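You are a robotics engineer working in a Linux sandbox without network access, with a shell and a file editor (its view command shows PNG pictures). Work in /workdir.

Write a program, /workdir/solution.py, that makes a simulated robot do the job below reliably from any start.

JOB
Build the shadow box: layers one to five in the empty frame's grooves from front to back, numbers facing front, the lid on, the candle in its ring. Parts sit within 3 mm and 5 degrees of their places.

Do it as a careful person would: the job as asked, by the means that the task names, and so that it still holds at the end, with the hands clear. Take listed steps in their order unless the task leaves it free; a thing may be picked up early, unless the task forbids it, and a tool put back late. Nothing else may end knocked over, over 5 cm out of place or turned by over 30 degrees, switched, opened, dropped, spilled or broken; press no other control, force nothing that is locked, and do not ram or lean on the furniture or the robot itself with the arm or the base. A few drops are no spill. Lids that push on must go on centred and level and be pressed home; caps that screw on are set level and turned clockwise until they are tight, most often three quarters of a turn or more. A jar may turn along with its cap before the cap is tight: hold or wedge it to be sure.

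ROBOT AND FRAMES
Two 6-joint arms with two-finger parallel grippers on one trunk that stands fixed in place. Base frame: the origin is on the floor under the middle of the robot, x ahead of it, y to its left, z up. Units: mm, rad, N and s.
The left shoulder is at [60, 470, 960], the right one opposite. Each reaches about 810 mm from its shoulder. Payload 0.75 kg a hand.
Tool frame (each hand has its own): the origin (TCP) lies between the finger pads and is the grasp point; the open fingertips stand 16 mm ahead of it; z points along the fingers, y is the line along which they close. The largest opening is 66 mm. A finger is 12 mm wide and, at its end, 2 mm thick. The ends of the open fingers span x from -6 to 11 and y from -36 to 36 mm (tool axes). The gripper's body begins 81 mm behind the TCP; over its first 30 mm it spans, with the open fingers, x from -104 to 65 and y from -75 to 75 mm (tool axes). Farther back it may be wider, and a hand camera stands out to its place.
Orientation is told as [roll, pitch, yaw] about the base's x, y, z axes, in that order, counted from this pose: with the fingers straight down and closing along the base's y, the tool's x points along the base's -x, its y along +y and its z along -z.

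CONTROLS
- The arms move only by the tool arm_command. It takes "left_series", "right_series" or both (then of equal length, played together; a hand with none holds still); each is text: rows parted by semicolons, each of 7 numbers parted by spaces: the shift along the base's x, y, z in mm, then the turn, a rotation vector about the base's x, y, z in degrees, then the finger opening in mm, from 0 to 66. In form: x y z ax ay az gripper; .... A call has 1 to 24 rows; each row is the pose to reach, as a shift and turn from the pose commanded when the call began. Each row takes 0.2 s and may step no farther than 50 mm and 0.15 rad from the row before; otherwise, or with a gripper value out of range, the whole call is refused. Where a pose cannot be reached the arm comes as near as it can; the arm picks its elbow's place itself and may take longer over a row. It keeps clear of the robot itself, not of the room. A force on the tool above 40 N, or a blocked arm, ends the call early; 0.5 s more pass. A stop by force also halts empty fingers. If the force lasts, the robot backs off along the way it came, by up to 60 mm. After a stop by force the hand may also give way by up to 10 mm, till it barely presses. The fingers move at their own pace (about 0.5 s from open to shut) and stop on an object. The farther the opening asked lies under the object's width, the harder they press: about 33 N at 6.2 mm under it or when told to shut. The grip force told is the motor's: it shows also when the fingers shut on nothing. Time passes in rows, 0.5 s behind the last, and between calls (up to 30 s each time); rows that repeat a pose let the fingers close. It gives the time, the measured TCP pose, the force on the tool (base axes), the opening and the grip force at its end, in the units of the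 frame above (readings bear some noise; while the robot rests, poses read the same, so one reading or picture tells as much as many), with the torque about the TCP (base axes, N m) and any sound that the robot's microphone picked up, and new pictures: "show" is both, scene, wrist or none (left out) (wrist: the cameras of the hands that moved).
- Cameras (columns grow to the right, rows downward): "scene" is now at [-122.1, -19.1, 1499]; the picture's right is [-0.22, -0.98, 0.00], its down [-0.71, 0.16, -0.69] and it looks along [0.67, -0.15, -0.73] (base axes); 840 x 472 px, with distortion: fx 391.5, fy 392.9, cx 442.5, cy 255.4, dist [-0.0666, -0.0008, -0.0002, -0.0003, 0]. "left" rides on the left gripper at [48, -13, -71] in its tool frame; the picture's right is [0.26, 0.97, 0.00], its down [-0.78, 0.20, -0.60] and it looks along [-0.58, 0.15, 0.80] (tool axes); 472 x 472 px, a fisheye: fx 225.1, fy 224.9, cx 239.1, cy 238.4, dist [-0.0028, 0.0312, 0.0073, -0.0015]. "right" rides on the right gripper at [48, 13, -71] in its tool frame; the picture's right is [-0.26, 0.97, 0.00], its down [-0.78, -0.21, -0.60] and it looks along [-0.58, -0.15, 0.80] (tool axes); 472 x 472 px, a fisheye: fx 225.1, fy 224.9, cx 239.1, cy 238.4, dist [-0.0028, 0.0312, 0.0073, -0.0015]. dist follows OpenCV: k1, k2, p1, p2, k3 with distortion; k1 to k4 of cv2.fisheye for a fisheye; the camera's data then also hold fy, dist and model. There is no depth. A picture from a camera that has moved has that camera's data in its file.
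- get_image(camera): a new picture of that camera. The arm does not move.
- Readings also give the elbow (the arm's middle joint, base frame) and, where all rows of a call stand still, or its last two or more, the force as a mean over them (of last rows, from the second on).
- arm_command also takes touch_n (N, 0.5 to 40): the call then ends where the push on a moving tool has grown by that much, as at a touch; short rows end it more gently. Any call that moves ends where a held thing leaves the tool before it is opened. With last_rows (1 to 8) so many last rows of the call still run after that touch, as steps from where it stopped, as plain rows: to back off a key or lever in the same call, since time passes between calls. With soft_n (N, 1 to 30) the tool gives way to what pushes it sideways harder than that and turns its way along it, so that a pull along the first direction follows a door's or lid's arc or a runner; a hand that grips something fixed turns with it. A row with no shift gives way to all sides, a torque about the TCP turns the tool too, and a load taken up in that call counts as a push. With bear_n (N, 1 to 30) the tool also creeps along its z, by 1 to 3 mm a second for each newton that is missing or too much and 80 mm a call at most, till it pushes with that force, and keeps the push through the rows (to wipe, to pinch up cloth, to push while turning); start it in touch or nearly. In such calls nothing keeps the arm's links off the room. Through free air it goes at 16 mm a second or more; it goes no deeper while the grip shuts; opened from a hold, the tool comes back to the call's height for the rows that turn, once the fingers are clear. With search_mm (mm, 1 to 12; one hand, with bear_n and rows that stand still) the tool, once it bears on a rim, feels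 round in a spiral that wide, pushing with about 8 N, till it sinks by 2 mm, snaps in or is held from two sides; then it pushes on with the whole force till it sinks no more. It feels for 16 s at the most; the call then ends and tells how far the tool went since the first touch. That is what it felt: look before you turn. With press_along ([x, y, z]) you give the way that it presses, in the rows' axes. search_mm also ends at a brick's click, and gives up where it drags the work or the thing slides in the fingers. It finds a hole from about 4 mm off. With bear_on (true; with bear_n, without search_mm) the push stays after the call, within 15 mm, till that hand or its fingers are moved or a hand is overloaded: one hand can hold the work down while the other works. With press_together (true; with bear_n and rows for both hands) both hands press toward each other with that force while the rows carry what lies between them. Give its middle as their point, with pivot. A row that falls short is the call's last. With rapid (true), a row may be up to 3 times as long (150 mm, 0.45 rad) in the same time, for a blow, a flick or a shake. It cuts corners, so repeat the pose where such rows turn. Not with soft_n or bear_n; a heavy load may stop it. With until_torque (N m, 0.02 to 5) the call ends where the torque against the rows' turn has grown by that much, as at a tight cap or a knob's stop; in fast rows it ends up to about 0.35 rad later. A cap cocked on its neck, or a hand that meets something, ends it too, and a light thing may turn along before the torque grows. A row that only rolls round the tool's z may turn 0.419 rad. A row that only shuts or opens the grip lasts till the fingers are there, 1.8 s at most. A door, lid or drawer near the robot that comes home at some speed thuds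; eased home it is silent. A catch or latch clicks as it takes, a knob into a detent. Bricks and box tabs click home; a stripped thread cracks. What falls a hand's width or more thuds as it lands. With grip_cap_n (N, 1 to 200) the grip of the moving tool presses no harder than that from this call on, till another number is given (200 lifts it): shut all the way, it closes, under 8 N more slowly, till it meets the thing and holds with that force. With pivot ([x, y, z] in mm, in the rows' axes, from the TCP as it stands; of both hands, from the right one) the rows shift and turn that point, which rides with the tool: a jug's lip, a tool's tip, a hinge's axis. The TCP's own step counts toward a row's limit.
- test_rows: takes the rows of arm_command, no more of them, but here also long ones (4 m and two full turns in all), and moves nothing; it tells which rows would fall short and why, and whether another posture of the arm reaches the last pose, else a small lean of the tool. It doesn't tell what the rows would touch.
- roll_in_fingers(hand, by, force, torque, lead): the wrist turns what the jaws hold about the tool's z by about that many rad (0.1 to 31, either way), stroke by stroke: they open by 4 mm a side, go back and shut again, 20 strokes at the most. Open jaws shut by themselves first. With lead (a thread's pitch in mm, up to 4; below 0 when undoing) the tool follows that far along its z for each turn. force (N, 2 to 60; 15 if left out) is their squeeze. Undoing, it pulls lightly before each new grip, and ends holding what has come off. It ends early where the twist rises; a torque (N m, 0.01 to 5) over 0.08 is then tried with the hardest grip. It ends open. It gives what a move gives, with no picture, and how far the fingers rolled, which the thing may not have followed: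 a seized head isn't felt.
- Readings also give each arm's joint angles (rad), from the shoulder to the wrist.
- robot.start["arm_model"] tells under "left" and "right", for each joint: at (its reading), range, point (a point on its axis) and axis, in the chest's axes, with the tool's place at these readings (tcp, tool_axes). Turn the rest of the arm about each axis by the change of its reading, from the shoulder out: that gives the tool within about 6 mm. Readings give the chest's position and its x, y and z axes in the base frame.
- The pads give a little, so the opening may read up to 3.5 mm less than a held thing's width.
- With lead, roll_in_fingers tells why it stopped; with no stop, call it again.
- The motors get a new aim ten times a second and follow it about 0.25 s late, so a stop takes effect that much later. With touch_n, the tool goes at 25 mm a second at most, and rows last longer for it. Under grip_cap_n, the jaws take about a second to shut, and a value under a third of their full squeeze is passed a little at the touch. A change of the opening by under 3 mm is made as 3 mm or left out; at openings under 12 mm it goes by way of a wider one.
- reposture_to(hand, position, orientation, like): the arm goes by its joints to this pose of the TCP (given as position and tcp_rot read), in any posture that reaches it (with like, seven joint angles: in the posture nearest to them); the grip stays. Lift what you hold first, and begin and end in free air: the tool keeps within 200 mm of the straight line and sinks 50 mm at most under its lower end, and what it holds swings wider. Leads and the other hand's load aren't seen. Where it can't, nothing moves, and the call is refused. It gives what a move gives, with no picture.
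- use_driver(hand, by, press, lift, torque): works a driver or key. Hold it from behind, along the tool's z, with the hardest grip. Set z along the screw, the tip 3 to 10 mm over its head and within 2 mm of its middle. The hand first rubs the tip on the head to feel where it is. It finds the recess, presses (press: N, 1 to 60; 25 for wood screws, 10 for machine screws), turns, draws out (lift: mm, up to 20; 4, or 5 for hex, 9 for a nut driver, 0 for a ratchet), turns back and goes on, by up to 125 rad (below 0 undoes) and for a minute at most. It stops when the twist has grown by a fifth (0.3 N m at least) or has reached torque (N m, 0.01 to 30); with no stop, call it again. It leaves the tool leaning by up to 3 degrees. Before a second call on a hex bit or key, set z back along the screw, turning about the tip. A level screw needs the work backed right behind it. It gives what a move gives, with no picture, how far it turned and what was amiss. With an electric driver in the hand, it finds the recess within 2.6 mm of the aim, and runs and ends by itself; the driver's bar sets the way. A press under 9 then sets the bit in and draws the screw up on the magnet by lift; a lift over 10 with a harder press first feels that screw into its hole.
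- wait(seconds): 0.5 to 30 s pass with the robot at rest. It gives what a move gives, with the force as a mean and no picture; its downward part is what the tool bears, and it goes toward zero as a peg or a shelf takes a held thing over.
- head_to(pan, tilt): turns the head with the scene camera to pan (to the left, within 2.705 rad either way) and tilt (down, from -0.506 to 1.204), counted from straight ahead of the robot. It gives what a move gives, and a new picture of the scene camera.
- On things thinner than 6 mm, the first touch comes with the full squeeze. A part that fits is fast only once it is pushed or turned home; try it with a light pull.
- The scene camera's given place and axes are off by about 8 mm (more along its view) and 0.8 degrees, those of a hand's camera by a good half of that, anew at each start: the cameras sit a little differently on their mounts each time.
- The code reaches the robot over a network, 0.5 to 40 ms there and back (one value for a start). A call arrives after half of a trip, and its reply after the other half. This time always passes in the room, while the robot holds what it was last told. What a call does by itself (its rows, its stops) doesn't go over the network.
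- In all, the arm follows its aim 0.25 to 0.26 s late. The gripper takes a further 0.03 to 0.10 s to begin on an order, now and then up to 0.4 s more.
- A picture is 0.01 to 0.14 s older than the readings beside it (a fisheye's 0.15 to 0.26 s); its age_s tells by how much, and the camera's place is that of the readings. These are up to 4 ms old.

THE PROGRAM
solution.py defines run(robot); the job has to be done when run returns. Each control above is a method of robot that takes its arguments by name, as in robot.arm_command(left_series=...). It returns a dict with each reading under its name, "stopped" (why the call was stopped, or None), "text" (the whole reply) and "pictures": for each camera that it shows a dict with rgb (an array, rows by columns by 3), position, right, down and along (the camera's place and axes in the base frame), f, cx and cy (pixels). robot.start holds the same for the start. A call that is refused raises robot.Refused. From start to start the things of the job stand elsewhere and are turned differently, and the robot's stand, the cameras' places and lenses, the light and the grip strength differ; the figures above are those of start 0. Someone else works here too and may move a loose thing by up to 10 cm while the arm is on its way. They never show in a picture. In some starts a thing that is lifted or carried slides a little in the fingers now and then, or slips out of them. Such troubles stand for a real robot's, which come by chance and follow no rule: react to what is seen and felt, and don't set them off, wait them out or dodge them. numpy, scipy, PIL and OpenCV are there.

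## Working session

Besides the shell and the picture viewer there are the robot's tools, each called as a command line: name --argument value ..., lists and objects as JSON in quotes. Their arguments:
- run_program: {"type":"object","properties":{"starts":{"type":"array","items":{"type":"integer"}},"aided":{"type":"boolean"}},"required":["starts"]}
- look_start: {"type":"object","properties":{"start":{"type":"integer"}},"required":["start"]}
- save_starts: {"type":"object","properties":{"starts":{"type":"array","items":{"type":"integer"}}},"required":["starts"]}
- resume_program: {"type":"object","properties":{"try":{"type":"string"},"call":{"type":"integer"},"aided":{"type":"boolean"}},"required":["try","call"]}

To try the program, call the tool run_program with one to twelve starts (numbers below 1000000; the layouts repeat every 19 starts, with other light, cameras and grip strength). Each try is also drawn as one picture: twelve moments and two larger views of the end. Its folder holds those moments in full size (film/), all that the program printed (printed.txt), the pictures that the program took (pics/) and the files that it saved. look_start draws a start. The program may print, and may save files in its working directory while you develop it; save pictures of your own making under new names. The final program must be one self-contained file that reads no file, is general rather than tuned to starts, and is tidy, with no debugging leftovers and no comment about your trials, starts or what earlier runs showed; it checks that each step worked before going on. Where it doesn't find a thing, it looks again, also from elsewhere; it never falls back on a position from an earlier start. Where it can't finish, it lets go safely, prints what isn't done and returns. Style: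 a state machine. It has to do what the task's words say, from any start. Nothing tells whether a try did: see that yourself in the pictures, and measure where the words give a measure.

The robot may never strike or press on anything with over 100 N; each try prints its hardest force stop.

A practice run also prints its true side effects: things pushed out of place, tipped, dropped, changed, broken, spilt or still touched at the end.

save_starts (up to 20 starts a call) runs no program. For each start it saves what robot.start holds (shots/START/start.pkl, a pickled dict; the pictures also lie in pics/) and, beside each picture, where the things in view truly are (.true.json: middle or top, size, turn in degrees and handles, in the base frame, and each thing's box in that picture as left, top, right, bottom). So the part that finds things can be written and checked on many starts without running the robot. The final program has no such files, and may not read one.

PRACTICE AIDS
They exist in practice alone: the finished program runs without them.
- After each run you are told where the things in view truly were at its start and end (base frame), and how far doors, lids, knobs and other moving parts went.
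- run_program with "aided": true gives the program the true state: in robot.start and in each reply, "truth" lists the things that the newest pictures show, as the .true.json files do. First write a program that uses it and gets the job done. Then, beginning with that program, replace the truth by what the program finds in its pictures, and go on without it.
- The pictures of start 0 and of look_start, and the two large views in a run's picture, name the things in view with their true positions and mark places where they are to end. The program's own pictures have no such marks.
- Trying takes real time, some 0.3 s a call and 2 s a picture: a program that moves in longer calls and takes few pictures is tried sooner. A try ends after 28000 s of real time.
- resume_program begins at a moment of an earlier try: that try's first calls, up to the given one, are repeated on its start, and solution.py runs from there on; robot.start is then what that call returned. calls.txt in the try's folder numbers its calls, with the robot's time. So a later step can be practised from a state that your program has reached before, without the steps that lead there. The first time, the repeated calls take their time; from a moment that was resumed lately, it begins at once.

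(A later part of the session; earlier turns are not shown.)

View /workdir/v/a.png

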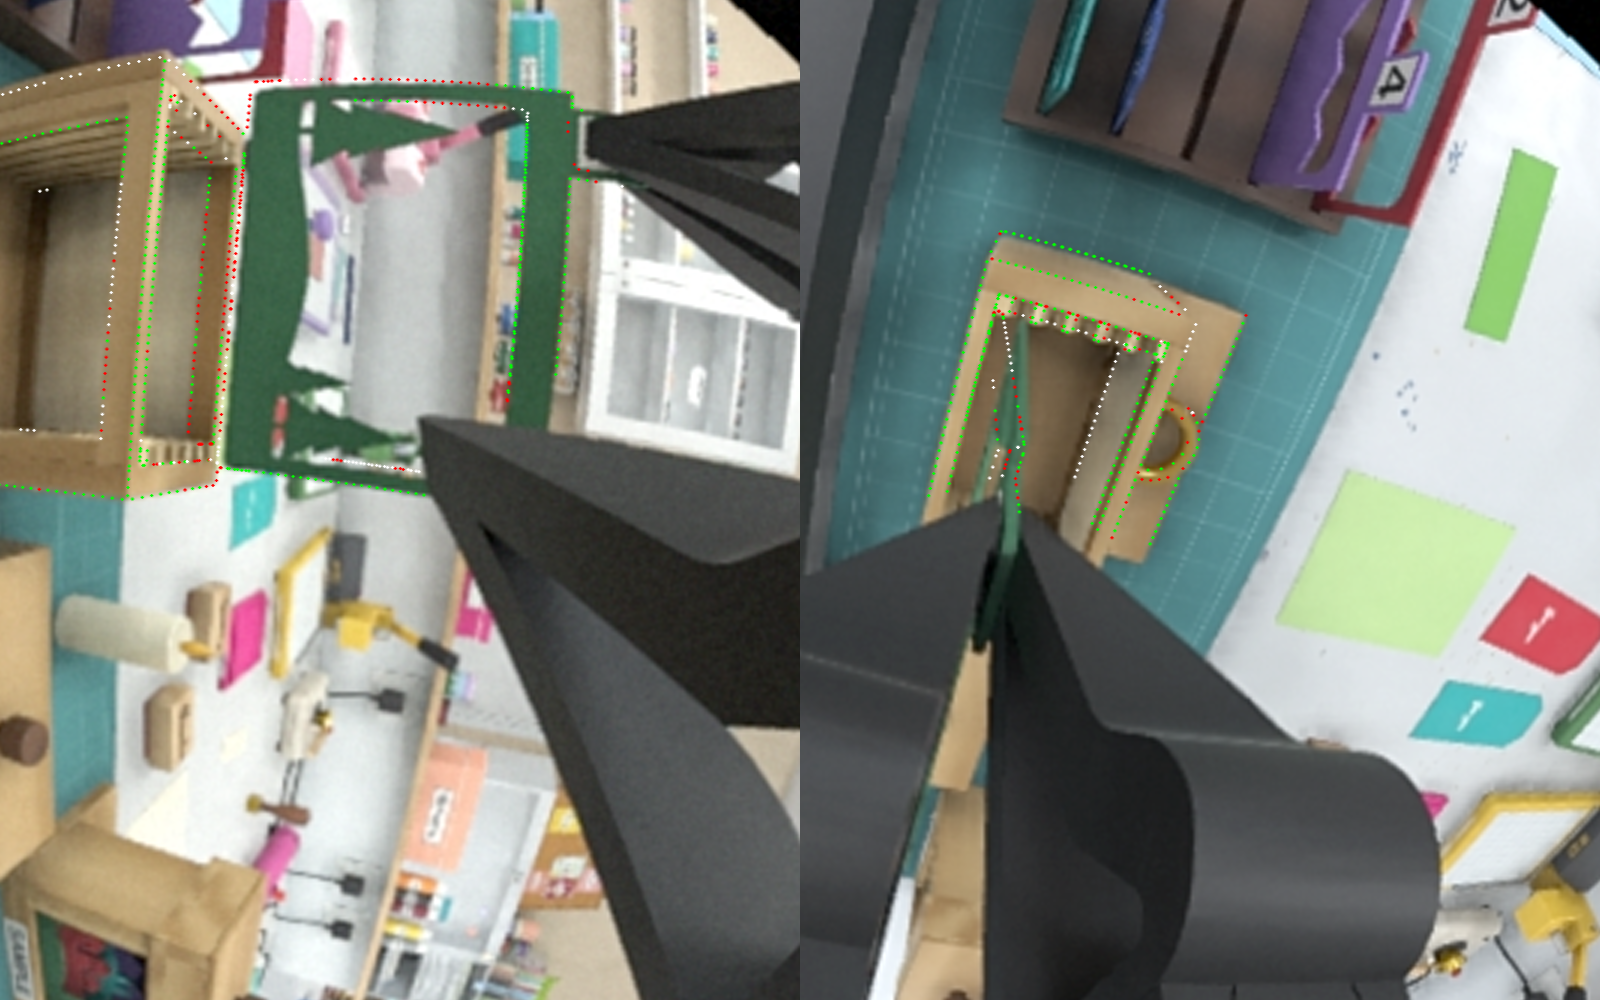

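```bash
cd /workdir && ls -la . src dev runs && wc -l src/*.py
```

```text
.:
total 128
drwxr-xr-x  9 agent agent  4096 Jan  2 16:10 .
drwxr-xr-x 22 root  root   4096 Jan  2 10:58 ..
-rwxr-xr-x  1 agent agent   194 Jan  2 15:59 build.sh
-rw-r--r--  1 agent agent   228 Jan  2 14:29 crop.py
drwxr-xr-x  2 agent agent  4096 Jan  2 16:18 dev
-rw-r--r--  1 agent agent   611 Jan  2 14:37 grid.py
-rw-r--r--  1 agent agent   797 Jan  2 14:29 mont.py
drwxr-xr-x  2 agent agent  4096 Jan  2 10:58 pics
drwxr-xr-x 21 agent agent  4096 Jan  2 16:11 runs
drwxr-xr-x 21 agent agent  4096 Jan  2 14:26 shots
-rw-r--r--  1 agent agent 66484 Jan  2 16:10 solution.py
drwxr-xr-x  2 agent agent  4096 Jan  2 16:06 src
drwxr-xr-x  3 agent agent  4096 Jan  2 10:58 start0
-rw-r--r--  1 agent agent   748 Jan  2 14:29 tab.py
drwxr-xr-x  2 agent agent  4096 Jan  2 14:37 v

dev:
total 164
drwxr-xr-x 2 agent agent 4096 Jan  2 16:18 .
drwxr-xr-x 9 agent agent 4096 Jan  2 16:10 ..
-rw-r--r-- 1 agent agent 2202 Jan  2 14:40 Ms.pkl
-rw-r--r-- 1 agent agent 2202 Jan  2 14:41 Ms2.pkl
-rw-r--r-- 1 agent agent 1177 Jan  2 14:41 ba.py
-rw-r--r-- 1 agent agent 1473 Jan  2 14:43 base.py
-rw-r--r-- 1 agent agent 1011 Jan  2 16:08 cmds.py
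-rw-r--r-- 1 agent agent 1600 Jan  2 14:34 ex1.py
-rw-r--r-- 1 agent agent 1924 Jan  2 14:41 ex2.py
-rw-r--r-- 1 agent agent 1146 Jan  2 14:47 ex3.py
-rw-r--r-- 1 agent agent  274 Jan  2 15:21 ex4.py
-rw-r--r-- 1 agent agent 5196 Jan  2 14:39 fit0.py
-rw-r--r-- 1 agent agent 2125 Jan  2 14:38 geo.py
-rw-r--r-- 1 agent agent 3002 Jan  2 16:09 hooks.py
-rw-r--r-- 1 agent agent 5018 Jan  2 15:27 lib.py
-rw-r--r-- 1 agent agent 1266 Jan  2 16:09 rec.py
-rw-r--r-- 1 agent agent 2084 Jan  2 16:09 replay.py
-rw-r--r-- 1 agent agent  389 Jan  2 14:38 t1.py
-rw-r--r-- 1 agent agent 1716 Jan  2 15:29 t10.py
-rw-r--r-- 1 agent agent 2216 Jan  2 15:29 t11.py
-rw-r--r-- 1 agent agent  813 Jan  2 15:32 t12.py
-rw-r--r-- 1 agent agent  671 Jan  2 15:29 t13.py
-rw-r--r-- 1 agent agent  624 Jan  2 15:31 t14.py
-rw-r--r-- 1 agent agent  505 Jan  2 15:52 t15.py
-rw-r--r-- 1 agent agent 1920 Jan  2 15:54 t16.py
-rw-r--r-- 1 agent agent  960 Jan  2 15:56 t17.py
-rw-r--r-- 1 agent agent 1634 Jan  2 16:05 t18.py
-rw-r--r-- 1 agent agent  472 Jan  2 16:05 t19.py
-rw-r--r-- 1 agent agent  713 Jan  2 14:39 t2.py
-rw-r--r-- 1 agent agent  475 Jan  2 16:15 t20.py
-rw-r--r-- 1 agent agent  294 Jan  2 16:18 t21.py
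-rw-r--r-- 1 agent agent 1315 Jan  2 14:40 t3.py
-rw-r--r-- 1 agent agent 1737 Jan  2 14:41 t4.py
-rw-r--r-- 1 agent agent  673 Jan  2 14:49 t5.py
-rw-r--r-- 1 agent agent 1691 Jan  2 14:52 t6.py
-rw-r--r-- 1 agent agent 1839 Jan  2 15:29 t7.py
-rw-r--r-- 1 agent agent 2030 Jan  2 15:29 t8.py
-rw-r--r-- 1 agent agent 1484 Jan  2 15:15 t9.py
-rw-r--r-- 1 agent agent 1872 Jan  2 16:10 x1.py

runs:
total 84
drwxr-xr-x 21 agent agent 4096 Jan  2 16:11 .
drwxr-xr-x  9 agent agent 4096 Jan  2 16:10 ..
drwxr-xr-x  3 agent agent 4096 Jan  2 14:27 002_start1
drwxr-xr-x  4 agent agent 4096 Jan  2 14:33 003_start7
drwxr-xr-x  4 agent agent 4096 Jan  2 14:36 004_start6
drwxr-xr-x  4 agent agent 4096 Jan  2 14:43 005_start8
drwxr-xr-x  4 agent agent 4096 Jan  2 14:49 006_start9
drwxr-xr-x  4 agent agent 4096 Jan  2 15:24 007_start0
drwxr-xr-x  4 agent agent 4096 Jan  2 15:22 007_start1
drwxr-xr-x  4 agent agent 4096 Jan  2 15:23 007_start2
drwxr-xr-x  4 agent agent 4096 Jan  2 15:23 007_start3
drwxr-xr-x  4 agent agent 4096 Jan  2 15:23 007_start4
drwxr-xr-x  4 agent agent 4096 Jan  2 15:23 007_start5
drwxr-xr-x  4 agent agent 4096 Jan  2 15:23 007_start6
drwxr-xr-x  4 agent agent 4096 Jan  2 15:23 007_start7
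drwxr-xr-x  4 agent agent 4096 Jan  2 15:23 007_start8
drwxr-xr-x  4 agent agent 4096 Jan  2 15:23 007_start9
drwxr-xr-x  4 agent agent 4096 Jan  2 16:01 008_start9
drwxr-xr-x  4 agent agent 4096 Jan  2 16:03 009_start9
drwxr-xr-x  4 agent agent 4096 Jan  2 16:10 010_start9
drwxr-xr-x  4 agent agent 4096 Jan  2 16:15 011_start9

src:
total 80
drwxr-xr-x 2 agent agent  4096 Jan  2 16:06 .
drwxr-xr-x 9 agent agent  4096 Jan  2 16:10 ..
-rw-r--r-- 1 agent agent  6198 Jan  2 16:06 10_geometry.py
-rw-r--r-- 1 agent agent  4703 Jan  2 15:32 20_shapes.py
-rw-r--r-- 1 agent agent 18610 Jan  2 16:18 30_vision.py
-rw-r--r-- 1 agent agent  7793 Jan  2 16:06 40_arm.py
-rw-r--r-- 1 agent agent  6200 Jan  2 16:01 50_bench.py
-rw-r--r-- 1 agent agent  8018 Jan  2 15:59 60_plan.py
-rw-r--r-- 1 agent agent  9697 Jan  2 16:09 70_job.py
  157 src/10_geometry.py
   94 src/20_shapes.py
  344 src/30_vision.py
  166 src/40_arm.py
  119 src/50_bench.py
  151 src/60_plan.py
  233 src/70_job.py
 1264 total
```

```bash
cd /workdir && cat src/10_geometry.py src/20_shapes.py
```

```text
"""Builds the shadow box: five layers into the frame, the lid on, the candle into its ring.

The head camera finds the things.  Every grasp and every fit is then steered by a hand
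camera, by laying 3-D models of the parts onto the edges in its picture.
Units are mm and rad; poses are 4 x 4 matrices in the base frame.
"""
from functools import cached_property

import cv2
import numpy as np
from numpy.linalg import inv as inverse
from scipy.optimize import linear_sum_assignment
from scipy.spatial import ConvexHull
from scipy.spatial.transform import Rotation

DEG = np.pi / 180
UP = np.array([0.0, 0.0, 1.0])
HANDS = ("left", "right")
SIDE = {"left": 1.0, "right": -1.0}


# ---------------------------------------------------------------- geometry

def pose(position=(0, 0, 0), turn=(0, 0, 0)):
    """A pose from a position and a rotation vector or matrix."""
    turn = np.asarray(turn, float)
    result = np.eye(4)
    result[:3, :3] = turn if turn.ndim == 2 else cv2.Rodrigues(turn)[0]
    result[:3, 3] = position
    return result


def apply(m, points):
    return np.asarray(points, float) @ m[:3, :3].T + m[:3, 3]


def turn_of(m):
    return Rotation.from_matrix(m[:3, :3]).as_rotvec()


def yaw_of(m):
    return np.arctan2(m[1, 0], m[0, 0])


def lean_of(m):
    return np.arccos(np.clip(m[2, 2], -1, 1))


def lifted(m, height):
    return pose(height * UP) @ m


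def wrap(angle):
    return (angle + np.pi) % (2 * np.pi) - np.pi


def unit(vectors):
    return vectors / (np.linalg.norm(vectors, axis=-1, keepdims=True) + 1e-12)


class Solid:
    """A convex piece of one colour.  Its edges are looked for in pictures if it is traced."""

    def __init__(self, corners, colour, traced=True):
        hull = ConvexHull(np.asarray(corners, float))
        self.corners, self.colour, self.traced = hull.points, colour, traced
        self.planes = hull.equations[np.unique(hull.equations.round(5) + 0.0, axis=0, return_index=True)[1]]
        self.edges = []
        normals = hull.equations[:, :3]
        for face, neighbours in enumerate(hull.neighbors):
            for opposite, other in enumerate(neighbours):
                if face < other and normals[face] @ normals[other] < 0.9999:
                    ends = hull.points[np.delete(hull.simplices[face], opposite)]
                    self.edges.append([ends[0], ends[1], normals[face], normals[other]])


def box(xs, ys, zs, colour, traced=True):
    return Solid([(x, y, z) for x in xs for y in ys for z in zs], colour, traced)


def column(centre, rings, colour, traced=True):
    """An upright round piece, given as (radius, height) pairs."""
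    angles = np.arange(24) * np.pi / 12
    return Solid([(centre[0] + r * np.cos(a), centre[1] + r * np.sin(a), z) for r, z in rings for a in angles],
                 colour, traced)


class Shape:
    """Some solids that move as one."""

    def __init__(self, solids):
        counts = [len(s.planes) for s in solids]
        self.solids = solids
        self.planes = np.vstack([s.planes for s in solids])
        self.first = np.cumsum([0] + counts[:-1])
        self.owner = np.repeat(np.arange(len(solids)), counts)
        self.colours = np.array([s.colour for s in solids], float)
        self.edges = np.array([e for s in solids if s.traced for e in s.edges]).reshape(-1, 4, 3)
        self.wires = np.vstack([np.linspace(e[0], e[1], 2 + int(np.linalg.norm(e[1] - e[0]) / 5))
                                for s in solids for e in s.edges])
        self.wires = self.wires[np.unique((self.wires / 2).round(), axis=0, return_index=True)[1]]
        corners = np.vstack([s.corners for s in solids])
        self.low, self.high = corners.min(0), corners.max(0)

    def cast(self, origin, rays, shrink=0.0):
        """Distance, colour and normal of what each ray meets first."""
        slope = rays @ self.planes[:, :3].T
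        slope[np.abs(slope) < 1e-9] = 1e-9
        along = -(self.planes[:, :3] @ origin + self.planes[:, 3] + shrink) / slope
        entries = np.where(slope < 0, along, -np.inf)
        enter = np.maximum.reduceat(entries, self.first, axis=1)
        leave = np.minimum.reduceat(np.where(slope > 0, along, np.inf), self.first, axis=1)
        distance = np.where((enter < leave) & (enter > 0), enter, np.inf)
        solid = distance.argmin(1)
        face = np.where(self.owner == solid[:, None], entries, -np.inf).argmax(1)
        return distance.min(1), self.colours[solid], self.planes[face, :3]

    def may_meet(self, origin, rays):
        rays = np.where(np.abs(rays) < 1e-9, 1e-9, rays)
        a, b = (self.low - origin) / rays, (self.high - origin) / rays
        leave = np.maximum(a, b).min(1)
        return (np.minimum(a, b).max(1) <= leave) & (leave > 0)

    def gap(self, points, enough):
        """About how near the nearest point comes to the shape, or enough if none comes nearer than that."""
        points = points[np.all((points > self.low - enough) & (points < self.high + enough), axis=1)]
        heights = points @ self.planes[:, :3].T + self.planes[:, 3]
        return np.maximum.reduceat(heights, self.first, axis=1).min(initial=enough)


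class Body:
    def __init__(self, shape, place):
        self.shape, self.pose = shape, place

    @property
    def middle(self):
        return apply(self.pose, (self.shape.low + self.shape.high) / 2)

    @property
    def radius(self):
        return np.linalg.norm(self.shape.high - self.shape.low) / 2


def clearance(bodies, others, enough=20.0):
    for body in bodies:
        for other in others:
            if np.linalg.norm(body.middle - other.middle) < body.radius + other.radius + enough:
                between = inverse(other.pose) @ body.pose
                enough = min(enough, other.shape.gap(apply(between, body.shape.wires), max(enough, 0.0)),
                             body.shape.gap(apply(inverse(between), other.shape.wires), max(enough, 0.0)))
    return enough


def merged(bodies):
    """One shape of several bodies, in the axes of the first."""
    return Shape([Solid(apply(inverse(bodies[0].pose) @ body.pose, solid.corners), solid.colour, solid.traced)
                  for body in bodies for solid in body.shape.solids])

# ---------------------------------------------------------------- the things

MAT_TOP = 749.0
WOOD, RIB, GROOVE, PAPER = (160, 127, 84), (205, 178, 125), (108, 88, 58), (215, 205, 170)
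WALNUT, KNOB, BRASS, WAX = (68, 52, 45), (98, 70, 60), (175, 135, 45), (205, 198, 168)
FLAME, TEAL, WHITE, BLACK = (205, 150, 60), (60, 112, 111), (215, 215, 215), (2, 2, 2)
LAYER_COLOURS = {1: (42, 85, 58), 2: (125, 36, 44), 3: (42, 135, 132), 4: (98, 76, 138), 5: (31, 49, 100)}
GREY, ANY_LAYER = (55, 55, 58), (60, 60, 90)
SCENERY_HEIGHTS = {1: 30, 2: 40, 3: 45, 4: 60, 5: 85}

# The frame's axes: x to the right as seen from the front, y from its front face to the back, z up from the mat.
FLOOR, RIM = 10.3, 106.0
LID_SEAT = pose([0, 33, 99])
CANDLE_SEAT = pose([0, 92, FLOOR])
SLOT_FLOOR, SLOT_PLACES = 8.0, (-60, -30, 0, 30, 60)


def groove(number):
    return pose([0, 4 + 10 * number, FLOOR])


def tab_place(number):
    return 22.0 * (number - 3)


def both_sides(xs, ys, zs, colour):
    return [box([side * x for x in xs], ys, zs, colour) for side in (1, -1)]


def frame_solids():
    solids = [box((-70, 70), (0, 115), (0, FLOOR), WOOD), box((-54, 54), (63, 65.9), (21, 96), PAPER)]
    solids += both_sides((60, 70), (0, 66), (0, RIM), WOOD) + both_sides((54, 60), (6, 60), (0, 99), GROOVE)
    for ys in ((0, 6), (60, 66)):
        solids += [box((-61, 61), ys, zs, WOOD) for zs in ((0, 21.2), (95.4, RIM))]
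        solids += both_sides((53.5, 61), ys, (0, 100), WOOD)
    for rib in range(6):
        solids += both_sides((54, 60), (max(6, 7.6 + 10 * rib - 2 * (rib == 0)), min(60, 10.4 + 10 * rib)),
                             (RIM - 0.3, RIM), RIB)
    angles = np.arange(17) * np.pi / 8
    for pair in zip(angles, angles[1:]):
        corners = [(r * np.cos(a), r * np.sin(a), z) for r in (16.7, 22) for a in pair for z in (-5, 11)]
        solids.append(Solid(apply(CANDLE_SEAT, corners), BRASS))
    return solids


def lid_solids(y=0.0, z=0.0):
    return [box((-74, 74), (y - 37, y + 37), (z, z + 33.5), WOOD), column((0, y), [(9.5, z + 30), (9.5, z + 53)], KNOB)]


def layer_shape(number):
    """A layer stands on its origin, with x to the right as seen from its numbered side."""
    x, colour = tab_place(number), LAYER_COLOURS[number]
    return Shape([box((-59, 59), (-1, 1), (0, 10), colour), box((-59, 59), (-1, 1), (78, 90), colour),
                  *both_sides((53, 59), (-1, 1), (0, 90), colour),
                  box((-58, 58), (-0.99, 0.99), (5, SCENERY_HEIGHTS[number]), colour, traced=False),
                  box((x - 10, x + 10), (-1, 1), (89, 113), colour), box((x - 8, x + 8), (-1.1, 0), (91, 111), WHITE)])


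FRAME = Shape(frame_solids())
LID = Shape(lid_solids())
SAMPLE = Shape([box((-70, 70), (0, 66), (0, RIM), WOOD), box((-70, 70), (0, 115), (0, FLOOR), WOOD)] + lid_solids(33, 99))
CANDLE = Shape([column((0, 0), [(15, 0), (15, 68.5)], WAX), column((0, 0), [(2, 68), (3.5, 76), (0.5, 88)], FLAME)])
HOLDER = Shape([box((-66, 66), (-75, 75), (0, 21), WALNUT)])
FULL_HOLDER = Shape(HOLDER.solids + [box((-59, 59), (y - 3, y + 3), (20, 98), ANY_LAYER) for y in SLOT_PLACES])
LAYERS = {number: layer_shape(number) for number in LAYER_COLOURS}
MAT = Shape([box((-390, 390), (-117.5, 117.5), (-9, 0), TEAL)])
PLATFORM = Shape([box((-400, 180), (-620, 620), (800, 833), GREY, traced=False)])


def finger_shape(side, whole):
    """One finger, with y counted from its pad.  Only the edges of its tip are looked for."""
    tip = [(x, y, 16) for x in (-2.05, 7.86) for y in (0.07, 1.5)]
    tip += [(14.9, 2.2, -8), (-10.2, 2.2, -8), (12.7, 11.9, -8), (-10.2, 11.9, -8)]
    pieces = [tip]
    if whole:
        pieces = [[(x, y, 17) for x in (-3, 9) for y in (0, 2)]
                  + [(x, y, -16) for x in (-14, 18.5) for y in (2.5, 17)],
                  [(x, y, z) for x, z in ((18, -15), (25, -22), (28, -32), (24, -75), (-28, -75), (-26, -40), (-14, -15))
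                   for y in (2.5, 18 if z > -20 else 30)]]
    shape = Shape([Solid([(x, side * y, z) for x, y, z in piece], BLACK, not whole) for piece in pieces])
    shape.edges = shape.edges[shape.edges[:, :2, 2].max(1, initial=0) > 0]
    return shape


FINGERS = {side: finger_shape(side, True) for side in (1, -1)}
FINGER_TIPS = {side: finger_shape(side, False) for side in (1, -1)}
HAND = Shape([box((-104, 66), (-75, 75), (-135, -81), BLACK, False), box((28, 70), (-35, 35), (-81, -64), BLACK, False),
              box((-45, 45), (-50, 50), (-245, -135), BLACK, False)])
FOREARM_SHAPE = Shape([box((-40, 300), (-45, 45), (-45, 45), BLACK, False)])


def gripper(tool, width):
    return [Body(HAND, tool)] + [Body(FINGERS[side], tool @ pose([0, side * width / 2, 0])) for side in (1, -1)]
```

```bash
cd /workdir && cat src/30_vision.py
```

```text
# ---------------------------------------------------------------- seeing

def hue_of(colours):
    return unit(colours + 12).astype(np.float32)


class View:
    """One picture, its lens, and where its camera is believed to be."""

    def __init__(self, picture):
        self.rgb = np.asarray(picture["rgb"], np.float32)
        self.focal = np.array([picture["f"], picture.get("fy", picture["f"])], float)
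        self.centre = np.array([picture["cx"], picture["cy"]], float)
        self.dist = np.asarray(picture.get("dist", np.zeros(5)), float)
        self.fisheye = picture.get("model") == "fisheye"
        axes = np.array([picture["right"], picture["down"], picture["along"]], float).T
        self.pose = pose(picture["position"], Rotation.from_matrix(axes).as_matrix())
        self._slopes, self._likeness = {}, {}

    def _bend(self, t):
        k, t2 = self.dist, t * t
        if self.fisheye:
            return t * (1 + t2 * (k[0] + t2 * (k[1] + t2 * (k[2] + t2 * k[3]))))
        return t * (1 + t2 * (k[0] + t2 * (k[1] + t2 * k[4])))

    def project(self, points):
        local = apply(inverse(self.pose), points)
        radius = np.hypot(local[..., 0], local[..., 1]) + 1e-9
        angle = np.minimum(np.arctan2(radius, local[..., 2]), 1.5 if self.fisheye else 1.05)
        scale = self._bend(angle if self.fisheye else np.tan(angle)) / radius
        return local[..., :2] * scale[..., None] * self.focal + self.centre

    def rays(self, pixels):
        flat = (np.asarray(pixels, float) - self.centre) / self.focal
        radius = np.linalg.norm(flat, axis=-1) + 1e-12
        t = radius.copy()
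        for _ in range(10):
            t += radius - self._bend(t)
        angle = t if self.fisheye else np.arctan(t)
        local = np.concatenate([flat * (np.sin(angle) / radius)[..., None], np.cos(angle)[..., None]], -1)
        return local @ self.pose[:3, :3].T

    def inside(self, pixels, margin=4):
        size = np.array(self.rgb.shape[1::-1])
        within = np.all((pixels >= margin) & (pixels <= size - 1 - margin), axis=-1)
        if self.fisheye:
            within &= np.linalg.norm(pixels - self.centre, axis=-1) < 1.16 * self.focal[0] - margin
        return within

    def sample(self, pixels):
        pixels = np.asarray(pixels, np.float32)
        return cv2.remap(self.rgb, pixels[..., 0], pixels[..., 1], cv2.INTER_CUBIC, borderMode=cv2.BORDER_REPLICATE)

    def nearest(self, image, pixels):
        at = np.clip(np.rint(pixels).astype(int), 0, np.array(self.rgb.shape[1::-1]) - 1)
        return image[at[..., 1], at[..., 0]]

    def slopes(self, blur):
        if blur not in self._slopes:
            soft = cv2.GaussianBlur(self.rgb, (0, 0), blur)
            self._slopes[blur] = np.concatenate([cv2.Sobel(soft, -1, 1, 0), cv2.Sobel(soft, -1, 0, 1)], 2) * blur / 8
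        return self._slopes[blur]

    @cached_property
    def balanced(self):
        """The picture with the white of the bench set to a fixed grey."""
        grey = self.rgb.mean(2)
        bright = (grey >= np.percentile(grey, 80)) & (grey <= np.percentile(grey, 97))
        return cv2.GaussianBlur(self.rgb, (0, 0), 0.7) * 210 / np.median(self.rgb[bright], axis=0)

    @cached_property
    def hues(self):
        return hue_of(self.balanced)

    def _nearness(self, colour):
        paint = np.array(colour, np.float32)
        light = np.clip(self.balanced @ paint / (paint @ paint), 0.5, 1.25)
        miss = np.linalg.norm(self.balanced - light[..., None] * paint, axis=2)
        return np.exp(-0.5 * (miss / (0.06 * np.linalg.norm(self.balanced, axis=2) + 5)) ** 2)

    def likeness(self, colour):
        """How well each pixel passes for a colour, in light or shade, rather than for the background (0 to 1)."""
        if colour not in self._likeness:
            backgrounds = (WHITE, TEAL, GREY)
            if colour == ANY_LAYER:
                own = np.max([self.likeness(one) for one in (WALNUT, *LAYER_COLOURS.values())], axis=0)
            else:
                own = self._nearness(colour)
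            if colour not in backgrounds + (ANY_LAYER,):
                own *= np.minimum(1, own / (np.max([self.likeness(one) for one in backgrounds], axis=0) + 1e-3))
            self._likeness[colour] = own
        return self._likeness[colour]

    def colour_share(self, colour, points):
        """The mean likeness at points in space; the last axis but one runs over the points."""
        return self.nearest(self.likeness(colour), self.project(points)).mean(-1)


def cast(scene, origin, rays, shrink=0.0):
    """Distance, shaded colour and index of the body that each ray meets first."""
    distance, colour, index = np.full(len(rays), np.inf), np.zeros((len(rays), 3)), np.full(len(rays), -1)
    for number, body in enumerate(scene):
        axes = body.pose[:3, :3]
        start, local = (origin - body.pose[:3, 3]) @ axes, rays @ axes
        some = np.flatnonzero(body.shape.may_meet(start, local))
        if len(some):
            far, paint, normal = body.shape.cast(start, local[some], shrink)
            nearer = far < distance[some]
            shade = 0.62 + 0.38 * np.clip(normal[nearer] @ axes[2], -0.5, 1)
            some = some[nearer]
            distance[some], colour[some], index[some] = far[nearer], paint[nearer] * shade[:, None], number
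    return distance, colour, index


class Outline:
    """Points on the visible edges of some bodies, each with the colour step expected across it."""

    def __init__(self, view, scene, bodies, spacing=2.5):
        eye = view.pose[:3, 3]
        edges = np.concatenate([np.concatenate([apply(b.pose, b.shape.edges[:, :2]),
                                                b.shape.edges[:, 2:] @ b.pose[:3, :3].T], 1) for b in bodies])
        facing = np.einsum("nij,nj->ni", edges[:, 2:], eye - edges[:, 0]) > 0
        smooth = np.einsum("ni,ni->n", edges[:, 2], edges[:, 3]) > 0.9
        numbers = np.flatnonzero(np.where(smooth, facing[:, 0] != facing[:, 1], facing.any(1)))
        sights = unit(edges[numbers, :2] - eye)
        counts = np.maximum(1, np.linalg.norm(sights[:, 1] - sights[:, 0], axis=1) * view.focal[0] // spacing)
        numbers = np.repeat(numbers, counts.astype(int))
        share = np.concatenate([np.zeros(0)] + [(np.arange(n) + 0.5) / n for n in counts])
        run = edges[numbers, 1] - edges[numbers, 0]
        points = edges[numbers, 0] + share[:, None] * run
        pixels = view.project(points)
        tangent = unit(view.project(points + 0.1 * unit(run)) - pixels)
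        normals = np.stack([-tangent[:, 1], tangent[:, 0]], 1)
        depth = np.linalg.norm(points - eye, axis=1)
        keep = np.flatnonzero(view.inside(pixels))
        keep = keep[cast(scene, eye, unit(points[keep] - eye), 0.02)[0] > depth[keep] - 0.2]
        colours, distances = map(np.array, zip(*[
            self._expected(view, scene, pixels[keep] + offset * normals[keep], depth[keep])
            for offset in (-1.8, -0.3, 0.3, 1.8)]))
        ahead = np.abs(distances[2] - depth[keep]) < np.abs(distances[1] - depth[keep])
        for unknown, known in ((0, 2), (1, 2), (2, 1), (3, 1)):
            blank = np.isnan(colours[unknown, :, 0])
            colours[unknown, blank] = np.maximum(colours[known, blank].mean(1, keepdims=True), 70)
        steps = np.linalg.norm(np.diff(np.log(colours + 10), axis=0), axis=2)
        clean = (steps[1] > 0.2) & (steps[0] < 0.15) & (steps[2] < 0.15)
        keep = keep[clean]
        self.view, self.bodies = view, bodies
        self.points, self.pixels, self.normals = points[keep], pixels[keep], normals[keep]
        self.step = unit(colours[2, clean] - colours[1, clean])
        self.inward = np.where(ahead[clean, None], 2.0, -2.0) * self.normals
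        self.hues = hue_of(np.where(ahead[:, None], colours[2], colours[1])[clean])

    @staticmethod
    def _expected(view, scene, pixels, depth):
        distance, colour, index = cast(scene, view.pose[:3, 3], view.rays(pixels))
        colour *= 1 - 0.2 * np.clip((distance - depth) / 40, 0, 1)[:, None]
        colour[index < 0] = np.nan
        return colour, distance

    def belongs(self, pixels, some=slice(None)):
        """Whether the colour just inside each of the pixels is the body's own (0 to 1)."""
        seen = self.view.nearest(self.view.hues, pixels + self.inward[some])
        return np.minimum(1, 1.4 * np.exp((np.einsum("knc,nc->kn", seen, self.hues[some]) - 1) / 0.12 ** 2))

    def measure(self, reach):
        """How far across each point the matching edge lies in the picture, and how clear it is (0 to 1)."""
        offsets = np.arange(-reach - 1.5, reach + 1.51, 0.5)
        line = self.pixels[:, None] + offsets[:, None] * self.normals[:, None]
        tangent = np.stack([self.normals[:, 1], -self.normals[:, 0]], 1)[:, None]
        profile = sum(self.view.sample(line + k * tangent) for k in (-1, 0, 1)) / 3
        rise = profile[:, 4:] + profile[:, 3:-1] - profile[:, 1:-3] - profile[:, :-4]
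        match = np.einsum("nkc,nc->nk", rise, self.step)
        offsets = offsets[3:-3]
        before, here, after = match[:, :-2], match[:, 1:-1], match[:, 2:]
        likeness = np.clip(here / (np.linalg.norm(rise[:, 1:-1], axis=2) + 1e-6), 0, 1)
        own = self.belongs(line[:, 3:-3].transpose(1, 0, 2)).T
        merit = np.sqrt(np.maximum(here, 0)) * likeness * own * np.exp(-0.5 * (offsets / reach) ** 2)
        merit *= (here >= before) & (here > after)
        best = (np.arange(len(merit)), merit.argmax(1))
        shift = np.clip((before[best] - after[best]) / np.minimum(before[best] - 2 * here[best] + after[best], -1e-6),
                        -1, 1)
        return offsets[best[1]] + shift / 4, (merit[best] > 0) * own[best] * np.clip((here[best] - 8) / 25, 0, 1)


class Freedom:
    """A small unknown motion that some bodies and cameras share, in the axes of a reference pose.

    spread holds its likely size: three turns, then three shifts.  Steps are counted in spreads.
    """

    def __init__(self, movers, reference, spread):
        self.movers, self.reference, self.spread = movers, reference.copy(), np.asarray(spread, float)
        self.taken = np.zeros(6)

    def move(self, step):
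        twist = step * self.spread
        motion = self.reference @ pose(twist[3:], twist[:3]) @ inverse(self.reference)
        for mover in self.movers:
            mover.pose = motion @ mover.pose
        self.reference, self.taken = motion @ self.reference, self.taken + step

    def sense(self, outline):
        """1 if it moves what is outlined, -1 if it moves the camera, 0 if both or neither."""
        return (outline.bodies[0] in self.movers) - (outline.view in self.movers)

    def pixels(self, outline, steps, some=slice(None)):
        """Where an outline's points would be seen after each of the steps."""
        twists = steps * self.spread * abs(self.sense(outline))
        turns, shifts = Rotation.from_rotvec(twists[:, :3]).as_matrix(), twists[:, None, 3:]
        local = apply(inverse(self.reference), outline.points[some])
        moved = (local - shifts) @ turns if self.sense(outline) < 0 else local @ turns.transpose(0, 2, 1) + shifts
        return outline.view.project(apply(self.reference, moved))


class Fit:
    """Lays bodies onto pictures by way of some freedoms.  A sight is a view and bodies in it that move as one."""

    def __init__(self, scene, sights, freedoms):
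        self.scene, self.sights, self.freedoms = scene, sights, freedoms
        self.start = [(mover, mover.pose) for freedom in freedoms for mover in freedom.movers]
        self.counts, self.qualities = np.zeros(len(sights), int), np.zeros(len(sights))

    @property
    def quality(self):
        """The share of the outlines' points that lie on an edge in the picture."""
        return self.qualities @ self.counts / max(self.counts.sum(), 1)

    def _outlines(self):
        outlines = {number: Outline(view, self.scene, bodies) for number, (view, bodies) in enumerate(self.sights)}
        return {number: outline for number, outline in outlines.items() if len(outline.points) >= 8}

    def _match(self, outline, steps, blur):
        some = np.linspace(0, len(outline.points) - 1, int(min(len(outline.points), 6 * len(outline.points) ** 0.5)))
        some, view = some.astype(int), outline.view
        weights = (outline.normals[some, :, None] * outline.step[some, None]).reshape(-1, 6).astype(np.float32)
        pixels = self.freedoms[0].pixels(outline, steps, some)
        match = np.einsum("knc,nc->kn", view.nearest(view.slopes(blur), pixels), weights)
        return np.clip(match / 14, -0.3, 1) * (0.3 + 0.7 * outline.belongs(pixels, some))

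    def search(self, tries=500):
        """A wide random search over the first freedom, for when the bodies may be many pixels off."""
        random, freedom = np.random.default_rng(0), self.freedoms[0]
        for blur, width in ((3.0, 1.0), (1.8, 0.35), (1.2, 0.15)):
            outlines = [outline for outline in self._outlines().values() if freedom.sense(outline)]
            best = np.zeros((1, 6))
            for narrowing in (1.0, 0.5, 0.3, 0.15) if outlines else ():
                steps = np.vstack([best, random.choice(best, tries) + random.normal(size=(tries, 6)) * width * narrowing])
                score = np.hstack([self._match(outline, steps, blur) for outline in outlines]).mean(1)
                best = steps[np.argsort(0.003 * ((freedom.taken + steps) ** 2).sum(1) - score)[:12]]
            freedom.move(best[0])
        return self

    def _slope(self, outline):
        probes = np.eye(6) * 1e-3
        return np.hstack([np.einsum("knc,nc->nk", freedom.pixels(outline, probes) - outline.pixels, outline.normals)
                          for freedom in self.freedoms]) * 1e3

    def refine(self, reaches=(3, 2, 1.5)):
        """Robust least squares, over all freedoms, on the edges within so many pixels of the outlines."""
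        for reach in reaches:
            outlines = self._outlines()
            self.counts[:], self.qualities[:] = 0, 0.0
            if not outlines:
                break
            offset, weight = np.hstack([outline.measure(reach) for outline in outlines.values()])
            slope = np.vstack([self._slope(outline) for outline in outlines.values()])
            taken, miss = np.concatenate([freedom.taken for freedom in self.freedoms]), offset
            for scale in reach * np.array([0.8, 0.5, 0.3, 0.25, 0.25]):
                trust = weight / (1 + (miss / scale) ** 2) ** 1.5 / 0.6 ** 2
                step = np.linalg.solve(slope.T @ (slope * trust[:, None]) + np.eye(len(taken)),
                                       slope.T @ (trust * offset) - taken)
                miss = offset - slope @ step
            for freedom, own in zip(self.freedoms, step.reshape(-1, 6)):
                freedom.move(own)
            owner = np.concatenate([np.full(len(outline.points), number) for number, outline in outlines.items()])
            self.counts = np.bincount(owner, minlength=len(self.sights))
            hits = np.bincount(owner, (np.abs(miss) < 0.8) * np.minimum(2 * weight, 1), len(self.sights))
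            self.qualities = hits / np.maximum(self.counts, 1)
        return self

    def undo(self):
        for mover, start in self.start:
            mover.pose = start


class Stencil:
    """Points on a shape and just beside it, as seen from one side, with the colours that belong there."""

    def __init__(self, view, shape, place):
        eye = apply(inverse(place), view.pose[:3, 3])
        rays = unit(np.random.default_rng(0).uniform(shape.low - 12, shape.high + 12, (1200, 3)) - eye)
        distance, colours, _ = shape.cast(eye, rays)
        around = shape.cast(eye, rays, -10.0)[0]
        around[np.isfinite(shape.cast(eye, rays, -2.5)[0])] = np.inf
        palette, counts = np.unique(colours[np.isfinite(distance)], axis=0, return_counts=True)
        patches = [(np.where((colours == colour).all(1), distance, np.inf), colour, weight)
                   for colour, weight in zip(palette, np.sqrt(counts) / np.sqrt(counts).sum())]
        self.view, self.groups = view, []
        for depth, colour, weight in patches + [(around, palette[counts.argmax()], -0.7)]:
            some = np.flatnonzero(np.isfinite(depth))[:int(6 + 70 * abs(weight))]
            if len(some):
                self.groups.append((eye + rays[some] * depth[some, None], tuple(colour), weight))

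    def score(self, places):
        axes, shifts = places[:, :3, :3].transpose(0, 2, 1), places[:, None, :3, 3]
        return sum(weight * self.view.colour_share(colour, points @ axes + shifts)
                   for points, colour, weight in self.groups)


def likely_places(view, shape, region, rest=np.eye(4)):
    """Places at the mat's height that suit a shape by colour, with their scores, the best first.

    region is a middle and half the sides of a rectangle; rest tells how the shape stands or lies.
    """
    random, eye, found = np.random.default_rng(0), view.pose[:3, 3], []
    middle, sides = np.asarray(region, float)

    def places(spots):
        result = np.tile(np.eye(4), (len(spots), 1, 1))
        result[:, :3, :3] = Rotation.from_rotvec(spots[:, 2:] * UP).as_matrix()
        result[:, :2, 3], result[:, 2, 3] = spots[:, :2], MAT_TOP
        return result @ rest

    for aspect in np.arange(24) * np.pi / 12:
        stencil = Stencil(view, shape, places(np.array([[eye[0] + np.hypot(*(middle - eye[:2])), eye[1], aspect]]))[0])
        points, colour, _ = max(stencil.groups, key=lambda group: group[2])
        pixels = np.argwhere(view.likeness(colour) > 0.5)[:, ::-1]
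        if not len(pixels):
            continue
        rays, points = view.rays(random.choice(pixels, 6000)), apply(rest, random.choice(points, 6000))
        yaws = aspect + np.arctan2(rays[:, 1], rays[:, 0])
        spots = eye + rays * (MAT_TOP + points[:, 2:] - eye[2]) / np.minimum(rays[:, 2:], -0.01)
        spots -= Rotation.from_rotvec(yaws[:, None] * UP).apply(points)
        spots[:, 2] = yaws
        spots = spots[np.all(np.abs(spots[:, :2] - middle) < sides, axis=1)][:500]
        if not len(spots):
            continue
        for width in (12, 6, 3, 1.5):
            spots = spots[np.argsort(-stencil.score(places(spots)))[:10]]
            spots = np.vstack([spots, random.choice(spots, 120) + random.normal(size=(120, 3)) * width * [1, 1, 0.008]])
        scores = stencil.score(places(spots))
        found.append((scores.max(), places(spots)[scores.argmax()]))
    return sorted(found, key=lambda entry: -entry[0])
```

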